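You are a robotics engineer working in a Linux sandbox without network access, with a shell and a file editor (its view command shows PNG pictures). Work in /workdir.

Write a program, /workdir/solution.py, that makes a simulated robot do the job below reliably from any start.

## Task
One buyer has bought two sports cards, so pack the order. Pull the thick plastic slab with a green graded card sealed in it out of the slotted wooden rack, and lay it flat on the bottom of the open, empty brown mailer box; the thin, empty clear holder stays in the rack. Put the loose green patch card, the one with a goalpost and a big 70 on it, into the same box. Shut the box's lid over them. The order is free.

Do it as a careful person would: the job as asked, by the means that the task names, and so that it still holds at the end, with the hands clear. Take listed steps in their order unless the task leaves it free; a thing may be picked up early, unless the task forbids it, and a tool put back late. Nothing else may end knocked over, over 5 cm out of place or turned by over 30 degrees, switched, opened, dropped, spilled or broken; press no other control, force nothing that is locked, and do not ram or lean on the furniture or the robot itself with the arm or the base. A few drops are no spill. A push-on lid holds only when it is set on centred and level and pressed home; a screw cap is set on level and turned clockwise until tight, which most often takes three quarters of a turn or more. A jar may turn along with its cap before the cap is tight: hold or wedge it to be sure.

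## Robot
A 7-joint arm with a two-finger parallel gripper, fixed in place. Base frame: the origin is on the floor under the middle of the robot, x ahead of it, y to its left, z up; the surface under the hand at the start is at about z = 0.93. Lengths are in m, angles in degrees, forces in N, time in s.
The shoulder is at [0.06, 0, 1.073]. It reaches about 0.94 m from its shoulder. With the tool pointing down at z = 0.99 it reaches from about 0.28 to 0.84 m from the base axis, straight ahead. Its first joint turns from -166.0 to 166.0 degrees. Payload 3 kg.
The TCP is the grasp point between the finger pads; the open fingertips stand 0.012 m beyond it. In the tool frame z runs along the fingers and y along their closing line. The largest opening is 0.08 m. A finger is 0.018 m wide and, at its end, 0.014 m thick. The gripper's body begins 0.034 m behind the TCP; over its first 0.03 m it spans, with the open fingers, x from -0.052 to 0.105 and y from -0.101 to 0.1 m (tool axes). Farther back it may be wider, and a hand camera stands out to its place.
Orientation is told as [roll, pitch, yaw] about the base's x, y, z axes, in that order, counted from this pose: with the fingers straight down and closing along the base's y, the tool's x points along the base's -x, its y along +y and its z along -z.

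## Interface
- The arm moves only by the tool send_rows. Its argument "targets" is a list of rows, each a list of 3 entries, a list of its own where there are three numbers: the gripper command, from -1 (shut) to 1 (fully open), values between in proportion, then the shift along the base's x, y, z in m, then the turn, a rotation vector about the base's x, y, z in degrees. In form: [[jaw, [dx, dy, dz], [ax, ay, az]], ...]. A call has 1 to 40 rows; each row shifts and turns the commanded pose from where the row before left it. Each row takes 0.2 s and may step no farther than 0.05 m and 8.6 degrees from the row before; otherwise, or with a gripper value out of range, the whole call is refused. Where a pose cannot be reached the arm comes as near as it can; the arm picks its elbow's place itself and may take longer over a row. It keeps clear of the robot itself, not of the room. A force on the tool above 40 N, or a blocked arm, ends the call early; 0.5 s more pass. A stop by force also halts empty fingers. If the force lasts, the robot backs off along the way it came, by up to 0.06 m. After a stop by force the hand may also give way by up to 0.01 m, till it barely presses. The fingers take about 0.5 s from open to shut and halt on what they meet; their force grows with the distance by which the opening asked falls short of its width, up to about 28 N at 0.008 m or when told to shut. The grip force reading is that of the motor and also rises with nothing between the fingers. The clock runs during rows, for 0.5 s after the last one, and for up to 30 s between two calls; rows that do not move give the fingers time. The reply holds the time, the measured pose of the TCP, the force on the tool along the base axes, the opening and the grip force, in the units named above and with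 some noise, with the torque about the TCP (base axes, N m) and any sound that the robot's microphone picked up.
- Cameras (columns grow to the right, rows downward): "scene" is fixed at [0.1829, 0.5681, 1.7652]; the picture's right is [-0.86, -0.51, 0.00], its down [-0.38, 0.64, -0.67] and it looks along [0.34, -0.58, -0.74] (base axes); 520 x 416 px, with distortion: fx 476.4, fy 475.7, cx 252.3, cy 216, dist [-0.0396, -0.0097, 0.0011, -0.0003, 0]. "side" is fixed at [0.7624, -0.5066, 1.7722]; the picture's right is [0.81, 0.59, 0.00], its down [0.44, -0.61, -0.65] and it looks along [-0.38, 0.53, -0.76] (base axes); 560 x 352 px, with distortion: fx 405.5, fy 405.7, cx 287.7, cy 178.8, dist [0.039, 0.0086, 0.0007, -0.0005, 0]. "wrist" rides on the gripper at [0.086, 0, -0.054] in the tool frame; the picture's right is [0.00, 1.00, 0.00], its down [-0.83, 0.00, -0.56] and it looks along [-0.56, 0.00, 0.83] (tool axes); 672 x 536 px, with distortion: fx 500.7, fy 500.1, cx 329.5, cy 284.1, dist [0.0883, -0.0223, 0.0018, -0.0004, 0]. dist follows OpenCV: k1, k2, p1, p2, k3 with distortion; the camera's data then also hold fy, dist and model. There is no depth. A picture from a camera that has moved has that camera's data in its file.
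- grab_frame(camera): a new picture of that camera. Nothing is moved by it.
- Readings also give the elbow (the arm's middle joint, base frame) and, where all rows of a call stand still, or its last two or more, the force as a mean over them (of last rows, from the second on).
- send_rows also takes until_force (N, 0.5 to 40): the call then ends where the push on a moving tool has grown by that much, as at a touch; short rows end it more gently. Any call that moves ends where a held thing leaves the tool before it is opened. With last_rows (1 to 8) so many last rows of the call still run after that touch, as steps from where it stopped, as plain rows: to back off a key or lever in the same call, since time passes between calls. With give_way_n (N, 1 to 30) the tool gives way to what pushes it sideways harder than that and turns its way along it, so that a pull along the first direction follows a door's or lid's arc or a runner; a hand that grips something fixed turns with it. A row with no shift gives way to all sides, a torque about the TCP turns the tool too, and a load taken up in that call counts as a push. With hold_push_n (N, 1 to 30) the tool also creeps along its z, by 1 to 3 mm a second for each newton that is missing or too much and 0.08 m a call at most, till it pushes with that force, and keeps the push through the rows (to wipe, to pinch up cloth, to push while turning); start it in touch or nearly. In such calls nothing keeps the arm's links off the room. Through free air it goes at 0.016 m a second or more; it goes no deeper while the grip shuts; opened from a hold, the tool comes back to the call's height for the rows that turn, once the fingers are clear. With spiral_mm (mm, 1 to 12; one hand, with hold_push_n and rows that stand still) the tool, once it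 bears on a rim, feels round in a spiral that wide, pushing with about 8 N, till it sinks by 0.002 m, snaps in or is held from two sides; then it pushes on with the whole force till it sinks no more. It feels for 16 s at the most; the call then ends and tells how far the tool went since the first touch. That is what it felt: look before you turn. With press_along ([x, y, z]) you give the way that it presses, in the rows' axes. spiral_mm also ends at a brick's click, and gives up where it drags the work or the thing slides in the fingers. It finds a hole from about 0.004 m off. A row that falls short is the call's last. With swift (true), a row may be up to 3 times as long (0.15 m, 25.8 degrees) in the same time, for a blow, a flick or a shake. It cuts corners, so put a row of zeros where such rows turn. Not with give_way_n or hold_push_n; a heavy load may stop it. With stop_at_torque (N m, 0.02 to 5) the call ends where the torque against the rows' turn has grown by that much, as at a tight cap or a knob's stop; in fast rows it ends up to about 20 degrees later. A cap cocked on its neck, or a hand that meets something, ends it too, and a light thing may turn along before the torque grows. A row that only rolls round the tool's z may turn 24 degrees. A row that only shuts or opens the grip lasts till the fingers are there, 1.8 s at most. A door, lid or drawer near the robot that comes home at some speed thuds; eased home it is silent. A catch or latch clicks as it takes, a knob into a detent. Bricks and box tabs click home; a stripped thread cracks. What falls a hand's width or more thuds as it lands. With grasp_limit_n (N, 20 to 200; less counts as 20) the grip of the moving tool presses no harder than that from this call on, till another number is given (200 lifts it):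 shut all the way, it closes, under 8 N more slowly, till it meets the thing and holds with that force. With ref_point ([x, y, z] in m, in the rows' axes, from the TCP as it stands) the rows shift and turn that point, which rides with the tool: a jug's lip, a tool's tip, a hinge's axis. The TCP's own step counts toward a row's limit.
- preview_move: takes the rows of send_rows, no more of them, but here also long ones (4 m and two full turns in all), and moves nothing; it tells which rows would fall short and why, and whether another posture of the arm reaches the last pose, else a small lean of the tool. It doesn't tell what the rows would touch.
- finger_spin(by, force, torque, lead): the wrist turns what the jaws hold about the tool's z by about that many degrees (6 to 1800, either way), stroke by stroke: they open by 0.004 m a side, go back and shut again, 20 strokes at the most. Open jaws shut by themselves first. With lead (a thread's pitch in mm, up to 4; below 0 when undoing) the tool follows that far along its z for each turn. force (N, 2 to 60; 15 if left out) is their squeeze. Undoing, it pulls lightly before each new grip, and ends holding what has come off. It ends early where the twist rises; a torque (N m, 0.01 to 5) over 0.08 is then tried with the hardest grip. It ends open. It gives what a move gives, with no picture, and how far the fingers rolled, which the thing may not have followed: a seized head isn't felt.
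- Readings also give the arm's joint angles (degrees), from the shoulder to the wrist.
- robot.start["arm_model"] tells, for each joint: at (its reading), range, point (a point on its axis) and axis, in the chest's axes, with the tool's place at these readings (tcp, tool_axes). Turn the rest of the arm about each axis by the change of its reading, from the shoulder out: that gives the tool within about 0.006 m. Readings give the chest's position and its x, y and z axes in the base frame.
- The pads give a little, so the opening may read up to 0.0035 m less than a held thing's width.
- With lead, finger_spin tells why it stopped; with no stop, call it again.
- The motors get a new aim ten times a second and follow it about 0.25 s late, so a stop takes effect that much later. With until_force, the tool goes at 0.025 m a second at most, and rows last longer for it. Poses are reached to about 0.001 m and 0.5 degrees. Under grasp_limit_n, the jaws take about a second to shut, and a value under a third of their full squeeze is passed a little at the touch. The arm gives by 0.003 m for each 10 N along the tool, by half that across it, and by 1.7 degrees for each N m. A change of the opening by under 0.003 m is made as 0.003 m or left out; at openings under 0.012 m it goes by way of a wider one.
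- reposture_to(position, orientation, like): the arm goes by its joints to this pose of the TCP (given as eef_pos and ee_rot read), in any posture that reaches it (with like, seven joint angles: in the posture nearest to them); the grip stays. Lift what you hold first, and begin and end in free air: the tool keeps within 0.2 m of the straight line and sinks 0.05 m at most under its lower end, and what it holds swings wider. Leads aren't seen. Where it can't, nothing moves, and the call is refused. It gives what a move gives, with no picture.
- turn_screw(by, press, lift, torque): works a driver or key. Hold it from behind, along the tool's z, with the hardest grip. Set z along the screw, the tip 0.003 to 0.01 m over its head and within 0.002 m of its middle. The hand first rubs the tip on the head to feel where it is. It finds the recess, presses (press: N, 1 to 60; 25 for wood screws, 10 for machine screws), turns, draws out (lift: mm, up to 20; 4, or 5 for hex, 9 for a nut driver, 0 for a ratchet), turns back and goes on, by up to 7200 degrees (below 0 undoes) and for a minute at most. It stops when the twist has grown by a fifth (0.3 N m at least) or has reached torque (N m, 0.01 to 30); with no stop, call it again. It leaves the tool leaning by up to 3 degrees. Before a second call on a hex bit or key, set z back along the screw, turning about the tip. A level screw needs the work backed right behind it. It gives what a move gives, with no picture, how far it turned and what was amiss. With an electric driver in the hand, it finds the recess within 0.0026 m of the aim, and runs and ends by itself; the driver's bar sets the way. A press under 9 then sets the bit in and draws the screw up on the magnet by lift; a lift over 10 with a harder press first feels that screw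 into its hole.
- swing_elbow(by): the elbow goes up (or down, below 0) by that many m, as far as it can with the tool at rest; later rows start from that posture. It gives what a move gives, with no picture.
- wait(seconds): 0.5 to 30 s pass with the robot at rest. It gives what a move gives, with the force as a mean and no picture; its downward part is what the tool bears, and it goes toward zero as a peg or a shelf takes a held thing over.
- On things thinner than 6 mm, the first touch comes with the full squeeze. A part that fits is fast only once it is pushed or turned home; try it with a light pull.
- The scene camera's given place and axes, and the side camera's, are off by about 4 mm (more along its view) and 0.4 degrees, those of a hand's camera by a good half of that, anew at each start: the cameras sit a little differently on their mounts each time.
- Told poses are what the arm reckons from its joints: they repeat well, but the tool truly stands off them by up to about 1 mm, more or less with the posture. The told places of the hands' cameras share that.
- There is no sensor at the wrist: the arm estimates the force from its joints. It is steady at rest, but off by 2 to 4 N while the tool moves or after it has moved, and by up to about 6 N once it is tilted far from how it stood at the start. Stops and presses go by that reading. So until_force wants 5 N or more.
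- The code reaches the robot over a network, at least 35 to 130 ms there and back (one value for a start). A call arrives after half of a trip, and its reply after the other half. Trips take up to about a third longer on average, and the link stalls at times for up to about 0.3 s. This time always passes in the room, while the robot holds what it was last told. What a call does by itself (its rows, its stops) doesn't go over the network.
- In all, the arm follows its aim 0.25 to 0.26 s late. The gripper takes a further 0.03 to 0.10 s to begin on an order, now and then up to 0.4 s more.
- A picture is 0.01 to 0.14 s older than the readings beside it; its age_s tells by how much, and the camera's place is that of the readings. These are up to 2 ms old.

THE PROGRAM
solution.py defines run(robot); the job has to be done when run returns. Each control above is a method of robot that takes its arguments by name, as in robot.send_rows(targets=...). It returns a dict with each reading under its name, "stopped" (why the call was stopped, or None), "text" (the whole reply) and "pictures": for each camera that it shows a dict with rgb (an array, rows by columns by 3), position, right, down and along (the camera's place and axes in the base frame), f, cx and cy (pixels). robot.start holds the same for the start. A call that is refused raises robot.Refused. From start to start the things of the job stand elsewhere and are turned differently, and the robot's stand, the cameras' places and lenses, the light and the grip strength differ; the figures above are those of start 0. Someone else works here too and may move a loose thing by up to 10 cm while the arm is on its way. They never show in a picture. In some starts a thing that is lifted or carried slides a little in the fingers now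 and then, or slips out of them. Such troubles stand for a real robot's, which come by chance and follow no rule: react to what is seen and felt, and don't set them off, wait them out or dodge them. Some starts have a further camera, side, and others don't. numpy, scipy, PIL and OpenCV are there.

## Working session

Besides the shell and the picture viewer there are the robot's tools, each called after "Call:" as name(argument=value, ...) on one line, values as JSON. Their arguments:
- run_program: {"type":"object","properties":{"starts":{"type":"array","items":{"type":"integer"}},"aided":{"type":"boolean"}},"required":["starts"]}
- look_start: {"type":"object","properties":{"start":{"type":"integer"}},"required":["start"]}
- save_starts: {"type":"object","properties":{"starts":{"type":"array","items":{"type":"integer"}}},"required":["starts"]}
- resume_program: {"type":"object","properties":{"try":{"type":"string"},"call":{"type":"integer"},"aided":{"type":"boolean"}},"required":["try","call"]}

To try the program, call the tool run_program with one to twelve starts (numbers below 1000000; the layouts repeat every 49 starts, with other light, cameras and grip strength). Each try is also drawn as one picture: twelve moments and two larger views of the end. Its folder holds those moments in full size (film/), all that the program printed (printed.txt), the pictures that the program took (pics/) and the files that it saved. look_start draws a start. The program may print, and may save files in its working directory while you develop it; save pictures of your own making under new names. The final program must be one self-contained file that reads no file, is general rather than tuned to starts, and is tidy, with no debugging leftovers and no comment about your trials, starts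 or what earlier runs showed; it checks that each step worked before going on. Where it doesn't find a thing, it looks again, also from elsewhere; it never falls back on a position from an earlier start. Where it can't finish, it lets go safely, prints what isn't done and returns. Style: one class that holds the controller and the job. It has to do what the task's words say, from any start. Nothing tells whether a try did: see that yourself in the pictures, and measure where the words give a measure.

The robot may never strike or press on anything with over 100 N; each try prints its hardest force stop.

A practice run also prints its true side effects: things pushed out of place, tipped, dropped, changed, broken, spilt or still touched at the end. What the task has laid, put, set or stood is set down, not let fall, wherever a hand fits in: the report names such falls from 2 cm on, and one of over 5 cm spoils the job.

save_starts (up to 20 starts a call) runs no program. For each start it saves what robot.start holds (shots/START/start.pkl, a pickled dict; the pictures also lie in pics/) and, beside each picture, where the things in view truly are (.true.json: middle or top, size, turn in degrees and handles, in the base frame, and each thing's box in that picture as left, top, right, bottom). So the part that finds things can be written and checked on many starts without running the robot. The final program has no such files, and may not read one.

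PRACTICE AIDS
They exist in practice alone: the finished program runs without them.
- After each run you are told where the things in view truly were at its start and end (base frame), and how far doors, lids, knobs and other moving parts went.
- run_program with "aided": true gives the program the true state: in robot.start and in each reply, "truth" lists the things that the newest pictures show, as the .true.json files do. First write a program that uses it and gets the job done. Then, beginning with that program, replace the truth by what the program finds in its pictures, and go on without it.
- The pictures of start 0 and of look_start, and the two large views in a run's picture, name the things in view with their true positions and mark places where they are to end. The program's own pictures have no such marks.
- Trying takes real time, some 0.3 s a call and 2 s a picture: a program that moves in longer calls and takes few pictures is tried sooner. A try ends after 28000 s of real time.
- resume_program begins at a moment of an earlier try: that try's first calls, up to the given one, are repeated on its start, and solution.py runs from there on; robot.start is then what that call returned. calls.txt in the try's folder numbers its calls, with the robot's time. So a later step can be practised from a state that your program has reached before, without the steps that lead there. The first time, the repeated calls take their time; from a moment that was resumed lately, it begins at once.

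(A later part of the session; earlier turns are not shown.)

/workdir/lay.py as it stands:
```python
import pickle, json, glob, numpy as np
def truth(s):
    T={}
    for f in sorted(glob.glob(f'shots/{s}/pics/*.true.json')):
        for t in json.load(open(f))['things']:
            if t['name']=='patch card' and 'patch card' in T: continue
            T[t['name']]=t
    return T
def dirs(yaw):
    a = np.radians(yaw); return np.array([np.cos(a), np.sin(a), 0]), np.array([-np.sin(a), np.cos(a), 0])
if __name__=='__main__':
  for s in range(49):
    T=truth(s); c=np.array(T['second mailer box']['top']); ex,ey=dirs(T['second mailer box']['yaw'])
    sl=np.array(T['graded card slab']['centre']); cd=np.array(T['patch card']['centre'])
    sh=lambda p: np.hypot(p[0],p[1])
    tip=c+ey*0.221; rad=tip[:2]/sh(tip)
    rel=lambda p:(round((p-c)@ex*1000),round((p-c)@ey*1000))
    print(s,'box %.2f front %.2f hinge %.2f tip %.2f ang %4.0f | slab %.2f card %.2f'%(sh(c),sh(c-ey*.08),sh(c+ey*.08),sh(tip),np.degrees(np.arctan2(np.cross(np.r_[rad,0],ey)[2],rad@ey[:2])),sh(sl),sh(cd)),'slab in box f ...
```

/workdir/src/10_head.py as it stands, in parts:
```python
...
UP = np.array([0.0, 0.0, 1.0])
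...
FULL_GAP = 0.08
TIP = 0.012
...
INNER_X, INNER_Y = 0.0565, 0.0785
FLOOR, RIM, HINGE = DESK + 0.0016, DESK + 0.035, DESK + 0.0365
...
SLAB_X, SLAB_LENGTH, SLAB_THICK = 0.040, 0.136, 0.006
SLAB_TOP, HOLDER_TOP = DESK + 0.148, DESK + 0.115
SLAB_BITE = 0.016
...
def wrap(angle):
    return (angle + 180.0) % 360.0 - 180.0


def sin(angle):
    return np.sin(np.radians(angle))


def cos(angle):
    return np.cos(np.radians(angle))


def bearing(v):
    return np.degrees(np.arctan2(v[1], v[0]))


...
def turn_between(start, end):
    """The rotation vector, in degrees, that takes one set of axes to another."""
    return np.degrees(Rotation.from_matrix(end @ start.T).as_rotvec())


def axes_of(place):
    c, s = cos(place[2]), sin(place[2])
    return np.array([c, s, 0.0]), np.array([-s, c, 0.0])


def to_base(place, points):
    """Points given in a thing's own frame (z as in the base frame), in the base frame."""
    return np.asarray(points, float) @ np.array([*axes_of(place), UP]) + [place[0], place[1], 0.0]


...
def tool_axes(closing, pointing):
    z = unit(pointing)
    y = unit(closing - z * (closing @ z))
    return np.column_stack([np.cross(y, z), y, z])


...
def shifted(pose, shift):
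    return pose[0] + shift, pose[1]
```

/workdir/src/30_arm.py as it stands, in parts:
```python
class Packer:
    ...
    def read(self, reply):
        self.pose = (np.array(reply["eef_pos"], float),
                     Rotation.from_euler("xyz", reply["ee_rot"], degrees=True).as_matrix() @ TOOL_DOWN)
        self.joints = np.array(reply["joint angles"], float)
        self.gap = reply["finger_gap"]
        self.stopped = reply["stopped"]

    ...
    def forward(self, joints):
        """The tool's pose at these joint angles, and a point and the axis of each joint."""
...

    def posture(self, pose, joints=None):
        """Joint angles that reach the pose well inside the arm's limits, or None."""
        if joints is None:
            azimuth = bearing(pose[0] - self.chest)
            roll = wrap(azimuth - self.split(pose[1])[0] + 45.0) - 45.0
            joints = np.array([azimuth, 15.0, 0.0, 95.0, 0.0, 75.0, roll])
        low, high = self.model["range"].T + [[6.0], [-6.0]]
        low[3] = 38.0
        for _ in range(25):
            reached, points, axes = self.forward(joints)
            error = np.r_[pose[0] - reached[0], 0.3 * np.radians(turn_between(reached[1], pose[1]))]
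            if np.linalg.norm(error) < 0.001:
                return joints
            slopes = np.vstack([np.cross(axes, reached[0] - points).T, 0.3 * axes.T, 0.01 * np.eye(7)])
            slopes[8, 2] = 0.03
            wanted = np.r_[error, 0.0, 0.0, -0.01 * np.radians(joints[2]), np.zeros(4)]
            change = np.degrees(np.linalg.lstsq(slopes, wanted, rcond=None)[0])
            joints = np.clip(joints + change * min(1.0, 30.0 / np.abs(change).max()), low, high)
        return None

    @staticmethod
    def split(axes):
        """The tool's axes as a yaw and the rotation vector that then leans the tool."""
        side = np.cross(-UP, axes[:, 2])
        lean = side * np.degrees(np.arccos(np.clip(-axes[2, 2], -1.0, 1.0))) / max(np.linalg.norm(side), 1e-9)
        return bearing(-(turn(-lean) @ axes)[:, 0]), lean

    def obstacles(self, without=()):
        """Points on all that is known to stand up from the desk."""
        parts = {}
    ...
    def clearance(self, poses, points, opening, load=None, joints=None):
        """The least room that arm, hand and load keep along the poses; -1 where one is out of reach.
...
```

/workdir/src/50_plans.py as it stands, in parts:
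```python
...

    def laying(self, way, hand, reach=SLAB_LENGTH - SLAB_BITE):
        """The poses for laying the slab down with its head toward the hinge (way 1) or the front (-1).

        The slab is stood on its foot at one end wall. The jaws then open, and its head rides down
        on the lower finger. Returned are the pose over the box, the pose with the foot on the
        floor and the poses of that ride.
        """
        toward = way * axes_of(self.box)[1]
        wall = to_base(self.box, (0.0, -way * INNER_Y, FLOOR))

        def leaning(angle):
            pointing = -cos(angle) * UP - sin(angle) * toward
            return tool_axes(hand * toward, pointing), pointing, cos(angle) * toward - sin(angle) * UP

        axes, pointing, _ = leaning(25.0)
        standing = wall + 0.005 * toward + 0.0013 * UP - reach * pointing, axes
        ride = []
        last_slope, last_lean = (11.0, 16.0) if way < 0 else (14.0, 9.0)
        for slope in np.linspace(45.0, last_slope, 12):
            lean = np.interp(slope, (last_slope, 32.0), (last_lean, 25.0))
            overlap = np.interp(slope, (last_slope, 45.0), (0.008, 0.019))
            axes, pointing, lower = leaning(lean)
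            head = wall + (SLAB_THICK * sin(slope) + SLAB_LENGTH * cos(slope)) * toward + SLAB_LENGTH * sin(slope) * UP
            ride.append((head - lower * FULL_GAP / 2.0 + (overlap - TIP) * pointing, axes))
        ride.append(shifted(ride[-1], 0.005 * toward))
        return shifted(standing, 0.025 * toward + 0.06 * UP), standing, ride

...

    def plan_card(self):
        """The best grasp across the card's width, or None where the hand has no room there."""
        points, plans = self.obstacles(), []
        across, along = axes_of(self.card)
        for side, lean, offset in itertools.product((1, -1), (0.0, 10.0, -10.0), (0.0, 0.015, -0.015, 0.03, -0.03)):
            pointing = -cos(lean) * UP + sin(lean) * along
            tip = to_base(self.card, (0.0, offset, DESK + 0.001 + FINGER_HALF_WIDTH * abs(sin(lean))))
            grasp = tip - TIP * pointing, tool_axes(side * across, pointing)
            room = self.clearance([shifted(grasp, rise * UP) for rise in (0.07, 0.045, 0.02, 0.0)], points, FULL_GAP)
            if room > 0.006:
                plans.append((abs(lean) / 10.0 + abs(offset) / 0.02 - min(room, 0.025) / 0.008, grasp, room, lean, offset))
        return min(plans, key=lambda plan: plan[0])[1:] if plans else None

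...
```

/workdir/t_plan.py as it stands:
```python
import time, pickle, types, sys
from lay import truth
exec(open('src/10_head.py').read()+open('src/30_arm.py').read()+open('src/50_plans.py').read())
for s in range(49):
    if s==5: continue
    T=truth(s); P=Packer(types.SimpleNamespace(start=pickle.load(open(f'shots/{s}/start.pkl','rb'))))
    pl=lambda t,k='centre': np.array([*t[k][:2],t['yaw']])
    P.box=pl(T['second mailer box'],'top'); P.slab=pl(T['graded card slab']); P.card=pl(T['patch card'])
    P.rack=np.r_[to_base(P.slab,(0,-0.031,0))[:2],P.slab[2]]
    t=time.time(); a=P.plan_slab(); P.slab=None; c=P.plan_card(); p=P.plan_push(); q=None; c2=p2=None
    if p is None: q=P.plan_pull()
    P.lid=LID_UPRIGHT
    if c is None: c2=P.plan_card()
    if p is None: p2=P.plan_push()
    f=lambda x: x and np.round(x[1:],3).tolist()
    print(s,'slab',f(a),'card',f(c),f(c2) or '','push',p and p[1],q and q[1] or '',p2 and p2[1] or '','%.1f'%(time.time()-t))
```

```bash
cd /workdir && python3 - <<'E'
s=open('src/30_arm.py').read()
a=s.index("    def posture("); b=s.index("    @staticmethod\n    def split")
s=s[:a]+'''    def posture(self, pose, joints=None):
        """Joint angles that reach the pose with the elbow high and the arm not stretched, or None."""
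        if joints is None:
            azimuth = bearing(pose[0] - self.chest)
            roll = wrap(azimuth - self.split(pose[1])[0] + 45.0) - 45.0
            joints = np.array([azimuth, 15.0, 5.0, 95.0, 0.0, 75.0, roll])
        low, high = self.model["range"].T + [[1.0], [-1.0]]
        low[2:4], high[2] = (-50.0, 38.0), 50.0
        joints = np.clip(joints, low, high)
        for _ in range(30):
            reached, points, axes = self.forward(joints)
            error = np.r_[pose[0] - reached[0], 0.3 * np.radians(turn_between(reached[1], pose[1]))]
            if np.linalg.norm(error) < 0.001:
                return joints
            slopes = np.vstack([np.cross(axes, reached[0] - points).T, 0.3 * axes.T, 0.008 * np.eye(7)])
            wanted = np.r_[error, 0.0, 0.0, -0.004 * np.radians(joints[2]), np.zeros(4)]
            change = np.linalg.lstsq(slopes, wanted, rcond=None)[0]
            stuck = np.where(change > 0.0, joints >= high, joints <= low)
            if stuck.any():
                change = np.linalg.lstsq(slopes * ~stuck, np.r_[error, np.zeros(7)], rcond=None)[0]
            joints = np.clip(joints + np.degrees(change) * min(1.0, 0.5 / np.abs(change).max()), low, high)
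        return None

'''+s[b:]
open('src/30_arm.py','w').write(s)
s=open('src/50_plans.py').read()
a=s.index("    def laying("); b=s.index("    def plan_card")
s=s[:a]+'''    def laying(self, way, hand, last_lean, aside, reach=SLAB_LENGTH - SLAB_BITE):
        """The poses for laying the slab down with its head toward the hinge (way 1) or the front (-1).

        The slab is stood on its foot at one end wall. The jaws then open, and its head rides down
        on the lower finger. Returned are the pose over the box, the pose with the foot on the
        floor and the poses of that ride.
        """
        toward = way * axes_of(self.box)[1]
        wall = to_base(self.box, (aside, -way * INNER_Y, FLOOR))

        def leaning(angle):
            pointing = -cos(angle) * UP - sin(angle) * toward
            return tool_axes(hand * toward, pointing), pointing, cos(angle) * toward - sin(angle) * UP

        first_lean, last_slope = min(25.0, last_lean + 16.0), 11.0 if way < 0 else 13.0
        axes, pointing, _ = leaning(first_lean)
        standing = wall + 0.005 * toward + 0.0013 * UP - reach * pointing, axes
        ride = []
        for slope in np.linspace(70.0 - first_lean, last_slope, 12):
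            axes, pointing, lower = leaning(np.interp(slope, (last_slope, 35.0), (last_lean, first_lean)))
            overlap = np.interp(slope, (last_slope, 45.0), (0.008, 0.019))
            head = wall + (SLAB_THICK * sin(slope) + SLAB_LENGTH * cos(slope)) * toward + SLAB_LENGTH * sin(slope) * UP
            ride.append((head - lower * FULL_GAP / 2.0 + (overlap - TIP) * pointing, axes))
        ride.append(shifted(ride[-1], 0.005 * toward))
        return shifted(standing, 0.025 * toward + 0.06 * UP), standing, ride

    def plan_slab(self):
        """The grasp on the slab in the rack and the way of laying it, face up where that is possible."""
        plans, back = [], axes_of(self.slab)[1]
        for side in (1, -1):
            grasp = to_base(self.slab, (0.0, 0.0, SLAB_TOP - SLAB_BITE)), tool_axes(side * back, -UP)
            if self.clearance([shifted(grasp, 0.07 * UP), grasp], self.obstacles(("slab", "holder", "rack")), 0.03) < 0.003:
                continue
            for face in (1, -1):
                manner = self.plan_laying(side * face)
                if manner is not None:
                    joints = self.posture(grasp), self.posture(self.laying(*manner[1])[1])
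                    cost = manner[0] + 2.0 * (face < 0) + abs(joints[0][6] - joints[1][6]) / 300.0 + abs(joints[0][2]) / 30.0
                    plans.append((cost, grasp, manner[1], face, joints[0][2], joints[1][2]))
        return min(plans, key=lambda plan: plan[0])[1:] if plans else None

    def plan_laying(self, hand):
        """The cost and the arguments of the best way of laying a slab that is held this way round, or None."""
        points, plans = self.obstacles(("slab", "box")), []
        for (way, lean), aside in itertools.product(((-1, 16.0), (-1, 10.0), (-1, 5.0), (1, 5.0)), (0.0, 0.009, -0.009)):
            over, standing, ride = self.laying(way, hand, lean, aside)
            cost = (16.0 - lean) / 10.0 + 0.5 * (way > 0) + abs(aside) / 0.015
            if all(cost < plan[0] for plan in plans):
                room = self.clearance([over, standing] + ride[::-2][::-1], points, FULL_GAP)
                if room > 0.002:
                    cost += abs(self.posture(standing)[2]) / 40.0 + (way < 0) * max(0.0, 0.012 - room) / 0.005
                    plans.append((cost, (way, hand, lean, aside)))
        return min(plans) if plans else None

'''+s[b:]
open('src/50_plans.py','w').write(s)
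s=open('t_plan.py').read()
s=s.replace("'slab',f(a)","'slab',a and (a[1],a[2],round(a[3]),round(a[4]))")
open('t_plan.py','w').write(s)
E
python3 t_plan.py
```

```text
0 slab None card [0.223, 0.0, 0.0]  push (-20.0, 0.0, 0.0, 1)   0.3
1 slab ((-1, -1, 16.0, 0.0), 1, 2, 3) card [0.225, 0.0, 0.0]  push (-20.0, 15.0, 0.0, 1)   0.5
2 slab ((-1, 1, 16.0, 0.0), 1, -38, 1) card [0.235, 0.0, 0.0]  push (0.0, 0.0, 0.0, 1)   0.9
3 slab ((-1, -1, 16.0, 0.0), 1, 2, 2) card None [0.051, 0.0, 0.0] push (-20.0, 0.0, 0.0, 1)   0.6
4 slab ((-1, -1, 16.0, 0.0), 1, 1, -3) card [0.232, 0.0, 0.0]  push (-20.0, 0.0, 0.0, 1)   0.4
6 slab ((-1, -1, 16.0, 0.0), 1, 2, -5) card [0.12, 0.0, 0.0]  push (-20.0, 0.0, 0.0, -1)   0.4
7 slab ((-1, -1, 16.0, 0.0), 1, 2, 0) card [0.072, 0.0, 0.0]  push (-20.0, 0.0, 0.0, 1)   0.4
8 slab ((-1, -1, 16.0, 0.0), 1, 1, 0) card [0.033, 0.0, 0.0]  push (-20.0, 0.0, 0.0, 1)   0.3
9 slab ((-1, -1, 5.0, 0.0), 1, 2, 0) card [0.13, 0.0, 0.0]  push None (0.0, 0.0, -1) (12.0, 0.0, 0.03, 1) 2.2
10 slab ((-1, -1, 16.0, 0.0), 1, 2, 0) card [0.13, 0.0, 0.0]  push (-10.0, 0.0, -0.03, 1)   0.7
11 slab ((-1, 1, 16.0, 0.0), -1, 2, 4) card [0.289, 0.0, 0.0]  push (-20.0, 0.0, 0.0, 1)   0.5
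12 slab ((-1, -1, 16.0, 0.0), 1, 2, 2) card [0.205, 0.0, 0.0]  push (-20.0, 0.0, 0.0, 1)   0.4
13 slab ((-1, -1, 16.0, 0.0), 1, 1, 0) card None [0.061, 0.0, 0.0] push (-20.0, 0.0, 0.0, 1)   0.5
14 slab ((-1, -1, 16.0, 0.0), 1, 2, 4) card [0.025, 0.0, 0.03]  push (-20.0, 0.0, 0.0, 1)   0.4
15 slab ((-1, -1, 16.0, 0.0), 1, 2, -1) card [0.012, 0.0, 0.0]  push (-20.0, 0.0, 0.0, 1)   0.3
16 slab ((-1, -1, 16.0, 0.0), 1, 2, 1) card [0.202, 0.0, 0.0]  push (-20.0, 0.0, 0.0, -1)   0.4
17 slab ((-1, -1, 16.0, 0.0), 1, 2, 2) card [0.097, 0.0, 0.0]  push (-20.0, 0.0, 0.0, 1)   0.4
18 slab None card [0.072, 0.0, 0.0]  push (-20.0, 0.0, 0.0, 1)   1.0
19 slab ((-1, -1, 16.0, 0.0), 1, 2, 1) card [0.309, 0.0, 0.0]  push (-20.0, 0.0, 0.0, 1)   0.5
20 slab None card [0.231, 0.0, 0.0]  push (-20.0, 0.0, 0.0, 1)   0.5
21 slab ((-1, -1, 16.0, 0.0), 1, 2, 3) card [0.151, 0.0, 0.0]  push (-10.0, 30.0, 0.0, 1)   1.1
22 slab ((-1, -1, 16.0, 0.0), 1, 2, 2) card [0.077, 0.0, 0.0]  push (-20.0, 0.0, 0.0, 1)   0.3
23 slab ((-1, -1, 16.0, 0.0), 1, 2, 3) card [0.068, 0.0, 0.0]  push (-20.0, 0.0, 0.0, 1)   0.3
24 slab ((-1, -1, 16.0, 0.0), 1, 2, 6) card [0.016, 0.0, 0.03]  push (-20.0, 0.0, 0.0, 1)   0.3
25 slab ((-1, -1, 16.0, 0.0), 1, 2, 5) card [0.107, 0.0, 0.0]  push (-20.0, 0.0, 0.0, 1)   0.3
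26 slab ((-1, -1, 16.0, 0.0), 1, 2, 4) card None [0.006, 0.0, -0.015] push (-20.0, 0.0, 0.0, 1)   0.5
27 slab ((-1, -1, 16.0, 0.0), 1, 2, 1) card [0.028, 0.0, 0.0]  push (-20.0, 0.0, 0.0, -1)   0.3
28 slab ((-1, -1, 16.0, 0.0), 1, 2, 2) card [0.151, 0.0, 0.0]  push (-20.0, 0.0, 0.0, 1)   0.6
29 slab ((-1, -1, 16.0, 0.0), 1, 2, 1) card [0.095, 0.0, 0.0]  push (-20.0, 0.0, 0.0, 1)   0.5
30 slab ((-1, 1, 16.0, 0.0), -1, 2, 6) card [0.145, 0.0, 0.0]  push (-20.0, 0.0, 0.0, 1)   0.7
31 slab ((-1, -1, 16.0, 0.0), 1, 2, 1) card [0.184, 0.0, 0.0]  push (-20.0, 0.0, 0.0, -1)   0.4
32 slab ((-1, 1, 16.0, 0.0), -1, 2, 2) card [0.342, 0.0, 0.0]  push (-20.0, 0.0, 0.03, 1)   0.4
33 slab ((-1, -1, 16.0, 0.0), 1, 2, 2) card [0.101, 0.0, 0.0]  push (-20.0, 0.0, 0.0, 1)   0.3
34 slab ((-1, -1, 16.0, 0.0), 1, 1, 35) card [0.086, 0.0, 0.0]  push (-20.0, 0.0, 0.0, 1)   0.4
35 slab ((-1, 1, 16.0, 0.0), -1, 2, -2) card [0.371, 0.0, 0.0]  push None (0.0, 0.0, -1) (12.0, 0.0, 0.0, 1) 1.6Traceback (most recent call last):
  File "/workdir/t_plan.py", line 10, in <module>
    t=time.time(); a=P.plan_slab(); P.slab=None; c=P.plan_card(); p=P.plan_push(); q=None; c2=p2=None
                     ~~~~~~~~~~~^^
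  File "<string>", line 340, in plan_slab
  File "<string>", line 356, in plan_laying
TypeError: 'NoneType' object is not subscriptable
```

```bash
cd /workdir && ls && ls src runs && cat src/10_head.py
```

```text
base.py
cam.py
exp1.py
exp2.py
exp3.py
exp4.py
lay.py
mont.py
mp.py
pics
runs
shots
solution.py
src
start0
t_plan.py
t_plan2.py
tools_tab.py
view
runs:
004_start5
005_start2
006_start2
007_start2
009_start33

src:
10_head.py
30_arm.py
50_plans.py
"""Packs a graded card slab and a patch card into a mailer box and shuts its lid.

Lengths are in metres and angles in degrees. The place of a thing on the desk is (x, y, yaw);
a pose of the tool is (position, 3 x 3 matrix whose columns are the tool's axes).
"""
import itertools

import cv2
import numpy as np
from scipy.optimize import least_squares
from scipy.spatial.transform import Rotation

UP = np.array([0.0, 0.0, 1.0])
TOOL_DOWN = np.diag([-1.0, 1.0, -1.0])
DESK = 0.93

# The hand, in tool axes.
FULL_GAP = 0.08
TIP = 0.012
FINGER_HALF_WIDTH = 0.009
CAMERA_AT = np.array([0.086, 0.0, -0.054])
CAMERA_ALONG = np.array([-0.563, 0.0, 0.8265])
HAND_BLOCKS = [((-0.033, -0.102, -0.105), (0.033, 0.102, -0.034)),
               ((-0.054, -0.030, -0.130), (0.110, 0.030, -0.034)),
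               ((-0.060, -0.060, -0.300), (0.060, 0.060, -0.105))]

# The mailer box: x runs along its hinge, y from its middle to the hinge.
BOX_X, BOX_Y = 0.0625, 0.080
INNER_X, INNER_Y = 0.0565, 0.0785
FLOOR, RIM, HINGE = DESK + 0.0016, DESK + 0.035, DESK + 0.0365
LID, FLAP = 0.163, 0.033
LID_OPEN, LID_UPRIGHT = 150.0, 97.0

# The rack: x runs along its slots, y from the slab's front to its back.
RACK_X, RACK_Y, RACK_TOP = 0.055, 0.085, DESK + 0.040
SLAB_X, SLAB_LENGTH, SLAB_THICK = 0.040, 0.136, 0.006
SLAB_TOP, HOLDER_TOP = DESK + 0.148, DESK + 0.115
SLAB_BITE = 0.016

# The patch card: y runs from its white foot to its green head.
CARD_X, CARD_Y, CARD_THICK = 0.0318, 0.0445, 0.003


def unit(v):
    return np.asarray(v, float) / np.linalg.norm(v)


def wrap(angle):
    return (angle + 180.0) % 360.0 - 180.0


def sin(angle):
    return np.sin(np.radians(angle))


def cos(angle):
    return np.cos(np.radians(angle))


def bearing(v):
    return np.degrees(np.arctan2(v[1], v[0]))


def turn(vector):
    """The matrix of a rotation vector given in degrees."""
    return cv2.Rodrigues(np.radians(np.asarray(vector, float)))[0]


def turn_between(start, end):
    """The rotation vector, in degrees, that takes one set of axes to another."""
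    return np.degrees(Rotation.from_matrix(end @ start.T).as_rotvec())


def axes_of(place):
    c, s = cos(place[2]), sin(place[2])
    return np.array([c, s, 0.0]), np.array([-s, c, 0.0])


def to_base(place, points):
    """Points given in a thing's own frame (z as in the base frame), in the base frame."""
    return np.asarray(points, float) @ np.array([*axes_of(place), UP]) + [place[0], place[1], 0.0]


def to_own(place, points):
    return (np.asarray(points, float) - [place[0], place[1], 0.0]) @ np.array([*axes_of(place), UP]).T


def tool_axes(closing, pointing):
    z = unit(pointing)
    y = unit(closing - z * (closing @ z))
    return np.column_stack([np.cross(y, z), y, z])


def lid_point(angle, across, along, depth=0.0):
    """A point of the lid in the box's frame; depth counts from its outer face along the flap."""
    return np.array([across, BOX_Y - along * cos(angle) - depth * sin(angle),
                     HINGE + along * sin(angle) - depth * cos(angle)])


def sheet(corner, first, second, step=0.007):
    """Points that cover the parallelogram with this corner and these two neighbouring corners."""
    corner = np.asarray(corner, float)
    a, b = (np.linspace(0.0, 1.0, int(np.linalg.norm(end - corner) / step) + 2)[:, None] * (end - corner)
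            for end in (first, second))
    return (corner + a[:, None] + b[None]).reshape(-1, 3)


def between(start, end, step=0.02, angle=8.0):
    """Poses along the straight way from one pose to another, without the first."""
    shift, spin = end[0] - start[0], turn_between(start[1], end[1])
    count = int(max(np.linalg.norm(shift) / step, np.linalg.norm(spin) / angle)) + 1
    return [(start[0] + shift * k / count, turn(spin * k / count) @ start[1]) for k in range(1, count + 1)]


def shifted(pose, shift):
    return pose[0] + shift, pose[1]
```

```bash
cd /workdir && cat src/30_arm.py
```

```text
class Packer:
    """Drives the arm, finds the things and does the job."""

    def __init__(self, robot):
        self.robot = robot
        self.model = {key: np.array(value, float) for key, value in robot.start["arm_model"].items()}
        self.chest = np.array(robot.start["chest position"], float)
        self.opening = FULL_GAP
        self.load = None
        self.box = self.rack = self.slab = self.card = None
        self.lid = LID_OPEN
        self.mount = np.zeros(6)
        self.read(robot.start)

    # ------------------------------------------------------------------ moving

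    def read(self, reply):
        self.pose = (np.array(reply["eef_pos"], float),
                     Rotation.from_euler("xyz", reply["ee_rot"], degrees=True).as_matrix() @ TOOL_DOWN)
        self.joints = np.array(reply["joint angles"], float)
        self.gap = reply["finger_gap"]
        self.stopped = reply["stopped"]

    def send(self, poses, step=0.04, **options):
        """Runs through the poses in rows; tells whether no stop cut that short."""
        jaw, rows, last = 2.0 * self.opening / FULL_GAP - 1.0, [], self.pose
        for goal in poses:
            for pose in between(last, goal, step):
                rows.append([jaw, (pose[0] - last[0]).tolist(), turn_between(last[1], pose[1]).tolist()])
                last = pose
        for first in range(0, len(rows), 40):
            self.read(self.robot.send_rows(targets=rows[first:first + 40], **options))
            if self.stopped:
                return False
        return True

    def is_at(self, pose, within):
        return (np.linalg.norm(self.pose[0] - pose[0]) < within
                and np.linalg.norm(turn_between(self.pose[1], pose[1])) < 500.0 * within)

    def move(self, poses, step=0.04):
        """Runs through the poses and settles on the last; tells whether the tool got there."""
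        if not self.send(poses, step):
            return False
        if not self.is_at(poses[-1], 0.002) and self.is_at(poses[-1], 0.03):
            self.send(poses[-1:], step)
        return self.is_at(poses[-1], 0.004)

    def feel(self, shift):
        """Creeps by that shift at the most; tells whether the tool touched something."""
        return not self.send([shifted(self.pose, shift)], step=0.003, until_force=6.0)

    def grip(self, opening, limit=200.0):
        self.opening = opening
        row = [2.0 * opening / FULL_GAP - 1.0, [0.0] * 3, [0.0] * 3]
        self.read(self.robot.send_rows(targets=[row] * 3, grasp_limit_n=limit))

    # ---------------------------------------------------------------- planning

    def forward(self, joints):
        """The tool's pose at these joint angles, and a point and the axis of each joint."""
        model, spin, offset, points, axes = self.model, np.eye(3), self.chest, [], []
        for point, axis, angle in zip(model["point"], model["axis"], joints - model["at"]):
            points.append(spin @ point + offset)
            axes.append(spin @ axis)
            spin = spin @ turn(axis * angle)
            offset = points[-1] - spin @ point
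        return (spin @ model["tcp"] + offset, spin @ model["tool_axes"].T), np.array(points), np.array(axes)

    def posture(self, pose, joints=None):
        """Joint angles that reach the pose with the elbow high and the arm not stretched, or None."""
        if joints is None:
            azimuth = bearing(pose[0] - self.chest)
            roll = wrap(azimuth - self.split(pose[1])[0] + 45.0) - 45.0
            joints = np.array([azimuth, 15.0, 5.0, 95.0, 0.0, 75.0, roll])
        low, high = self.model["range"].T + [[1.0], [-1.0]]
        low[2:4], high[2] = (-50.0, 38.0), 50.0
        joints = np.clip(joints, low, high)
        for _ in range(30):
            reached, points, axes = self.forward(joints)
            error = np.r_[pose[0] - reached[0], 0.3 * np.radians(turn_between(reached[1], pose[1]))]
            if np.linalg.norm(error) < 0.001:
                return joints
            slopes = np.vstack([np.cross(axes, reached[0] - points).T, 0.3 * axes.T, 0.008 * np.eye(7)])
            wanted = np.r_[error, 0.0, 0.0, -0.004 * np.radians(joints[2]), np.zeros(4)]
            change = np.linalg.lstsq(slopes, wanted, rcond=None)[0]
            stuck = np.where(change > 0.0, joints >= high, joints <= low)
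            if stuck.any():
                change = np.linalg.lstsq(slopes * ~stuck, np.r_[error, np.zeros(7)], rcond=None)[0]
            joints = np.clip(joints + np.degrees(change) * min(1.0, 0.5 / np.abs(change).max()), low, high)
        return None

    @staticmethod
    def split(axes):
        """The tool's axes as a yaw and the rotation vector that then leans the tool."""
        side = np.cross(-UP, axes[:, 2])
        lean = side * np.degrees(np.arccos(np.clip(-axes[2, 2], -1.0, 1.0))) / max(np.linalg.norm(side), 1e-9)
        return bearing(-(turn(-lean) @ axes)[:, 0]), lean

    def obstacles(self, without=()):
        """Points on all that is known to stand up from the desk."""
        parts = {}
        if self.box is not None:
            corners = np.array([(x * BOX_X, y * BOX_Y, RIM) for x, y in ((-1, -1), (1, -1), (1, 1), (-1, 1))])
            walls = [sheet(a, b, a - 0.02 * UP) for a, b in zip(corners, np.roll(corners, 1, axis=0))]
            parts["box"] = to_base(self.box, np.vstack(walls))
            left, right = (lid_point(self.lid, x, LID) for x in (-BOX_X, BOX_X))
            ends = lid_point(self.lid, -BOX_X, 0.0), lid_point(self.lid, -BOX_X, LID, FLAP)
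            parts["lid"] = to_base(self.box, np.vstack([sheet(left, right, end) for end in ends]))
        if self.rack is not None:
            top = sheet((-RACK_X, -RACK_Y, RACK_TOP), (RACK_X, -RACK_Y, RACK_TOP), (-RACK_X, RACK_Y, RACK_TOP))
            parts["rack"] = to_base(self.rack, top)
            parts["holder"] = to_base(self.rack, self.upright(0.058, HOLDER_TOP))
        if self.slab is not None:
            parts["slab"] = to_base(self.slab, self.upright(0.0, SLAB_TOP))
        return np.vstack([points for name, points in parts.items() if name not in without] + [np.zeros((1, 3))])

    @staticmethod
    def upright(y, top):
        return sheet((-SLAB_X, y, top), (SLAB_X, y, top), (-SLAB_X, y, RACK_TOP))

    def clearance(self, poses, points, opening, load=None, joints=None):
        """The least room that arm, hand and load keep along the poses; -1 where one is out of reach.

        The hand's body also has to stay above the low things of the desk, known or not.
        """
        half = opening / 2.0
        blocks = HAND_BLOCKS + [((-0.010, -half - 0.015, -0.012), (0.010, half + 0.015, TIP)),
                                ((-0.011, -half - 0.026, -0.034), (0.011, half + 0.026, -0.012))]
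        low, high = np.array(blocks + ([load] if load else [])).transpose(1, 0, 2)
        body = np.array([corner for block in HAND_BLOCKS for corner in itertools.product(*zip(*block))])
        room = 1.0
        for position, axes in poses:
            joints = self.posture((position, axes), joints)
            if joints is None or (body @ axes[2]).min() + position[2] < RACK_TOP + 0.004:
                return -1.0
            own = ((points - position) @ axes)[:, None]
            room = min(room, np.linalg.norm(own - np.clip(own, low, high), axis=2).min())
            elbow, wrist = self.forward(joints)[1][3:5]
            forearm = np.linspace(wrist, elbow, 9)[:5]
            room = min(room, np.linalg.norm(points[:, None] - forearm, axis=2).min() - 0.07)
        return max(room, 0.0)

    def raised(self, pose, height):
        """The pose lifted to that height and drawn in toward the robot until it is in reach."""
        inward = unit((self.chest - pose[0]) * [1.0, 1.0, 0.0])
        for pull in np.arange(0.0, 0.25, 0.02):
            high = shifted(pose, UP * max(0.0, height - pose[0][2]) + inward * pull)
            if self.posture(high) is not None:
                break
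        return high

    def swing(self, start, end, start_joints, end_joints):
        """Poses on an arc round the robot that turn the hand the way its wrist can go."""
        (yaw, lean), (end_yaw, end_lean) = self.split(start[1]), self.split(end[1])
        change = end_joints - start_joints
        likely = change[0] + change[2] - change[6]
        spin = likely + wrap(end_yaw - yaw - likely)
        a, b = (np.array([np.hypot(*p[:2]), bearing(p), p[2]]) for p in (start[0], end[0]))
        count = int(max(np.linalg.norm(end[0] - start[0]) / 0.03, np.hypot(spin, np.linalg.norm(end_lean - lean)) / 7.0)) + 1
        poses = []
        for share in np.arange(1, count + 1) / count:
            radius, azimuth, height = a + (b - a) * share
            poses.append((np.array([radius * cos(azimuth), radius * sin(azimuth), height]),
                          turn(lean + (end_lean - lean) * share) @ turn(UP * (yaw + spin * share)) @ TOOL_DOWN))
        return poses

    def route(self, goal):
        """The lowest way from the present pose to the goal that keeps clear of everything, or None."""
        points, goal_joints = self.obstacles(), self.posture(goal)
        if goal_joints is None:
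            return None
        ends = min(self.clearance([pose], points, self.opening, self.load) for pose in (self.pose, goal))
        for height in DESK + np.array([0.0, 0.09, 0.14, 0.19, 0.24, 0.29, 0.34, 0.39]):
            start, end = self.raised(self.pose, height), self.raised(goal, height)
            way = (between(self.pose, start, 0.03) + self.swing(start, end, self.joints, goal_joints)
                   + between(end, goal, 0.03))
            if self.clearance(way, points, self.opening, self.load) > np.clip(0.8 * ends, 0.003, 0.03):
                return way
        return None

    def travel(self, goal):
        way = self.route(goal)
        return way is not None and self.move(way, 0.045)
```

```bash
cd /workdir && cat src/50_plans.py; cat t_plan.py; cat t_plan2.py; cat lay.py
```

```text
    # -------------------------------------------------------- ways of the hand

    def laying(self, way, hand, last_lean, aside, reach=SLAB_LENGTH - SLAB_BITE):
        """The poses for laying the slab down with its head toward the hinge (way 1) or the front (-1).

        The slab is stood on its foot at one end wall. The jaws then open, and its head rides down
        on the lower finger. Returned are the pose over the box, the pose with the foot on the
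        floor and the poses of that ride.
        """
        toward = way * axes_of(self.box)[1]
        wall = to_base(self.box, (aside, -way * INNER_Y, FLOOR))

        def leaning(angle):
            pointing = -cos(angle) * UP - sin(angle) * toward
            return tool_axes(hand * toward, pointing), pointing, cos(angle) * toward - sin(angle) * UP

        first_lean, last_slope = min(25.0, last_lean + 16.0), 11.0 if way < 0 else 13.0
        axes, pointing, _ = leaning(first_lean)
        standing = wall + 0.005 * toward + 0.0013 * UP - reach * pointing, axes
        ride = []
        for slope in np.linspace(70.0 - first_lean, last_slope, 12):
            axes, pointing, lower = leaning(np.interp(slope, (last_slope, 35.0), (last_lean, first_lean)))
            overlap = np.interp(slope, (last_slope, 45.0), (0.008, 0.019))
            head = wall + (SLAB_THICK * sin(slope) + SLAB_LENGTH * cos(slope)) * toward + SLAB_LENGTH * sin(slope) * UP
            ride.append((head - lower * FULL_GAP / 2.0 + (overlap - TIP) * pointing, axes))
        ride.append(shifted(ride[-1], 0.005 * toward))
        return shifted(standing, 0.025 * toward + 0.06 * UP), standing, ride

    def plan_slab(self):
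        """The grasp on the slab in the rack and the way of laying it, face up where that is possible."""
        plans, back = [], axes_of(self.slab)[1]
        for side in (1, -1):
            grasp = to_base(self.slab, (0.0, 0.0, SLAB_TOP - SLAB_BITE)), tool_axes(side * back, -UP)
            if self.clearance([shifted(grasp, 0.07 * UP), grasp], self.obstacles(("slab", "holder", "rack")), 0.03) < 0.003:
                continue
            for face in (1, -1):
                manner = self.plan_laying(side * face)
                if manner is not None:
                    joints = self.posture(grasp), self.posture(self.laying(*manner[1])[1])
                    cost = manner[0] + 2.0 * (face < 0) + abs(joints[0][6] - joints[1][6]) / 300.0 + abs(joints[0][2]) / 30.0
                    plans.append((cost, grasp, manner[1], face, joints[0][2], joints[1][2]))
        return min(plans, key=lambda plan: plan[0])[1:] if plans else None

    def plan_laying(self, hand):
        """The cost and the arguments of the best way of laying a slab that is held this way round, or None."""
        points, plans = self.obstacles(("slab", "box")), []
        for (way, lean), aside in itertools.product(((-1, 16.0), (-1, 10.0), (-1, 5.0), (1, 5.0)), (0.0, 0.009, -0.009)):
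            over, standing, ride = self.laying(way, hand, lean, aside)
            cost = (16.0 - lean) / 10.0 + 0.5 * (way > 0) + abs(aside) / 0.015
            if all(cost < plan[0] for plan in plans):
                room = self.clearance([over, standing] + ride[::-2][::-1], points, FULL_GAP)
                if room > 0.002:
                    cost += abs(self.posture(standing)[2]) / 40.0 + (way < 0) * max(0.0, 0.012 - room) / 0.005
                    plans.append((cost, (way, hand, lean, aside)))
        return min(plans) if plans else None

    def plan_card(self):
        """The best grasp across the card's width, or None where the hand has no room there."""
        points, plans = self.obstacles(), []
        across, along = axes_of(self.card)
        for side, lean, offset in itertools.product((1, -1), (0.0, 10.0, -10.0), (0.0, 0.015, -0.015, 0.03, -0.03)):
            pointing = -cos(lean) * UP + sin(lean) * along
            tip = to_base(self.card, (0.0, offset, DESK + 0.001 + FINGER_HALF_WIDTH * abs(sin(lean))))
            grasp = tip - TIP * pointing, tool_axes(side * across, pointing)
            room = self.clearance([shifted(grasp, rise * UP) for rise in (0.07, 0.045, 0.02, 0.0)], points, FULL_GAP)
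            if room > 0.006:
                plans.append((abs(lean) / 10.0 + abs(offset) / 0.02 - min(room, 0.025) / 0.008, grasp, room, lean, offset))
        return min(plans, key=lambda plan: plan[0])[1:] if plans else None

    def pushing(self, hook, sway, offset, side):
        """The poses in which the side of the shut fingers pushes the lid's far edge up and over."""
        across, behind = axes_of(self.box)
        poses = []
        for angle in np.linspace(self.lid, 52.0, int((self.lid - 52.0) / 5.0) + 1):
            lean = np.interp(angle, (90.0, 140.0), (max(hook, 0.0), hook))
            face = cos(lean) * behind + sin(lean) * UP
            pointing = cos(sway) * (sin(lean) * behind - cos(lean) * UP) + sin(sway) * across
            if angle > 90.0 - lean:
                position = to_base(self.box, lid_point(angle, offset, LID))
            else:
                position = to_base(self.box, lid_point(angle, offset, LID - TIP)) - TIP * pointing
            poses.append((position + FINGER_HALF_WIDTH * face, tool_axes(side * np.cross(pointing, face), pointing)))
        return [shifted(poses[0], 0.012 * behind + 0.03 * UP), shifted(poses[0], 0.012 * behind)] + poses

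    def plan_push(self):
        points = self.obstacles(without=("lid",))
        hooks = (-20.0, -10.0, 0.0) if self.lid > 110.0 else (0.0, 12.0, 24.0)
        options = itertools.product(hooks, (0.0, 15.0, -15.0, 30.0, -30.0), (0.0, 0.03, -0.03), (1, -1))
        for option in sorted(options, key=lambda o: o[0] / 10.0 + abs(o[1]) / 12.0 + abs(o[2]) / 0.03):
            poses = self.pushing(*option)
            if self.posture(poses[1]) is not None and self.clearance(poses, points, 0.0) > 0.012:
                return poses, option
        return None

    def plan_pull(self):
        """The poses in which the jaws take the lid by its flap and raise it, for a lid that is far away."""
        points, across = self.obstacles(without=("lid",)), axes_of(self.box)[0]
        for sway, offset, side in itertools.product((0.0, 15.0, -15.0, 30.0, -30.0), (0.0, 0.025, -0.025), (1, -1)):
            poses = []
            for angle in np.linspace(self.lid, LID_UPRIGHT, 14):
                hinge, edge, position = to_base(self.box, [lid_point(angle, offset, along, depth) for along, depth in
                                                           ((0.0, 0.0), (LID - 0.001, 0.0), (LID - 0.001, FLAP - 0.008))])
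                poses.append((position, tool_axes(side * (edge - hinge), cos(sway) * unit(edge - position) + sin(sway) * across)))
            poses = [shifted(poses[0], -0.04 * poses[0][1][:, 2])] + poses + [shifted(poses[-1], -0.05 * poses[-1][1][:, 2])]
            if self.clearance(poses, points, 0.03) > 0.012:
                return poses, (sway, offset, side)
        return None

import time, pickle, types, sys
from lay import truth
exec(open('src/10_head.py').read()+open('src/30_arm.py').read()+open('src/50_plans.py').read())
for s in range(49):
    if s==5: continue
    T=truth(s); P=Packer(types.SimpleNamespace(start=pickle.load(open(f'shots/{s}/start.pkl','rb'))))
    pl=lambda t,k='centre': np.array([*t[k][:2],t['yaw']])
    P.box=pl(T['second mailer box'],'top'); P.slab=pl(T['graded card slab']); P.card=pl(T['patch card'])
    P.rack=np.r_[to_base(P.slab,(0,-0.031,0))[:2],P.slab[2]]
    t=time.time(); a=P.plan_slab(); P.slab=None; c=P.plan_card(); p=P.plan_push(); q=None; c2=p2=None
    if p is None: q=P.plan_pull()
    P.lid=LID_UPRIGHT
    if c is None: c2=P.plan_card()
    if p is None: p2=P.plan_push()
    f=lambda x: x and np.round(x[1:],3).tolist()
    print(s,'slab',a and (a[1],a[2],round(a[3]),round(a[4])),'card',f(c),f(c2) or '','push',p and p[1],q and q[1] or '',p2 and p2[1] or '','%.1f'%(time.time()-t))
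import time, pickle, types, sys
from lay import truth
exec(open('src/10_head.py').read()+open('src/30_arm.py').read()+open('src/50_plans.py').read())
for s in (0,9,18,20,34,46,47,2,28):
    T=truth(s); P=Packer(types.SimpleNamespace(start=pickle.load(open(f'shots/{s}/start.pkl','rb'))))
    pl=lambda t,k='centre': np.array([*t[k][:2],t['yaw']])
    P.box=pl(T['second mailer box'],'top'); P.slab=pl(T['graded card slab']); P.card=pl(T['patch card'])
    P.rack=np.r_[to_base(P.slab,(0,-0.031,0))[:2],P.slab[2]]
    pts=P.obstacles(without=('slab','box'))
    if s==28:
        across,along=axes_of(P.card)
        for side in (1,-1):
            for z in (0.013,0.05,0.083):
                g=to_base(P.card,(0,0,DESK+z)),tool_axes(side*across,-UP); print(P.posture(g))
        continue
    for way in (-1,1):
        for hand in (1,-1):
            o,st,r=P.laying(way,hand)
            print(s,way,hand,[round(P.clearance([p],pts,0.08)*1000) for p in [o,st]+r], None if P.posture(st) is None else P.posture(st).round())
import pickle, json, glob, numpy as np
def truth(s):
    T={}
    for f in sorted(glob.glob(f'shots/{s}/pics/*.true.json')):
        for t in json.load(open(f))['things']:
            if t['name']=='patch card' and 'patch card' in T: continue
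            T[t['name']]=t
    return T
def dirs(yaw):
    a = np.radians(yaw); return np.array([np.cos(a), np.sin(a), 0]), np.array([-np.sin(a), np.cos(a), 0])
if __name__=='__main__':
  for s in range(49):
    T=truth(s); c=np.array(T['second mailer box']['top']); ex,ey=dirs(T['second mailer box']['yaw'])
    sl=np.array(T['graded card slab']['centre']); cd=np.array(T['patch card']['centre'])
    sh=lambda p: np.hypot(p[0],p[1])
    tip=c+ey*0.221; rad=tip[:2]/sh(tip)
    rel=lambda p:(round((p-c)@ex*1000),round((p-c)@ey*1000))
    print(s,'box %.2f front %.2f hinge %.2f tip %.2f ang %4.0f | slab %.2f card %.2f'%(sh(c),sh(c-ey*.08),sh(c+ey*.08),sh(tip),np.degrees(np.arctan2(np.cross(np.r_[rad,0],ey)[2],rad@ey[:2])),sh(sl),sh(cd)),'slab in box frame',rel(sl),'card',rel(cd))
```

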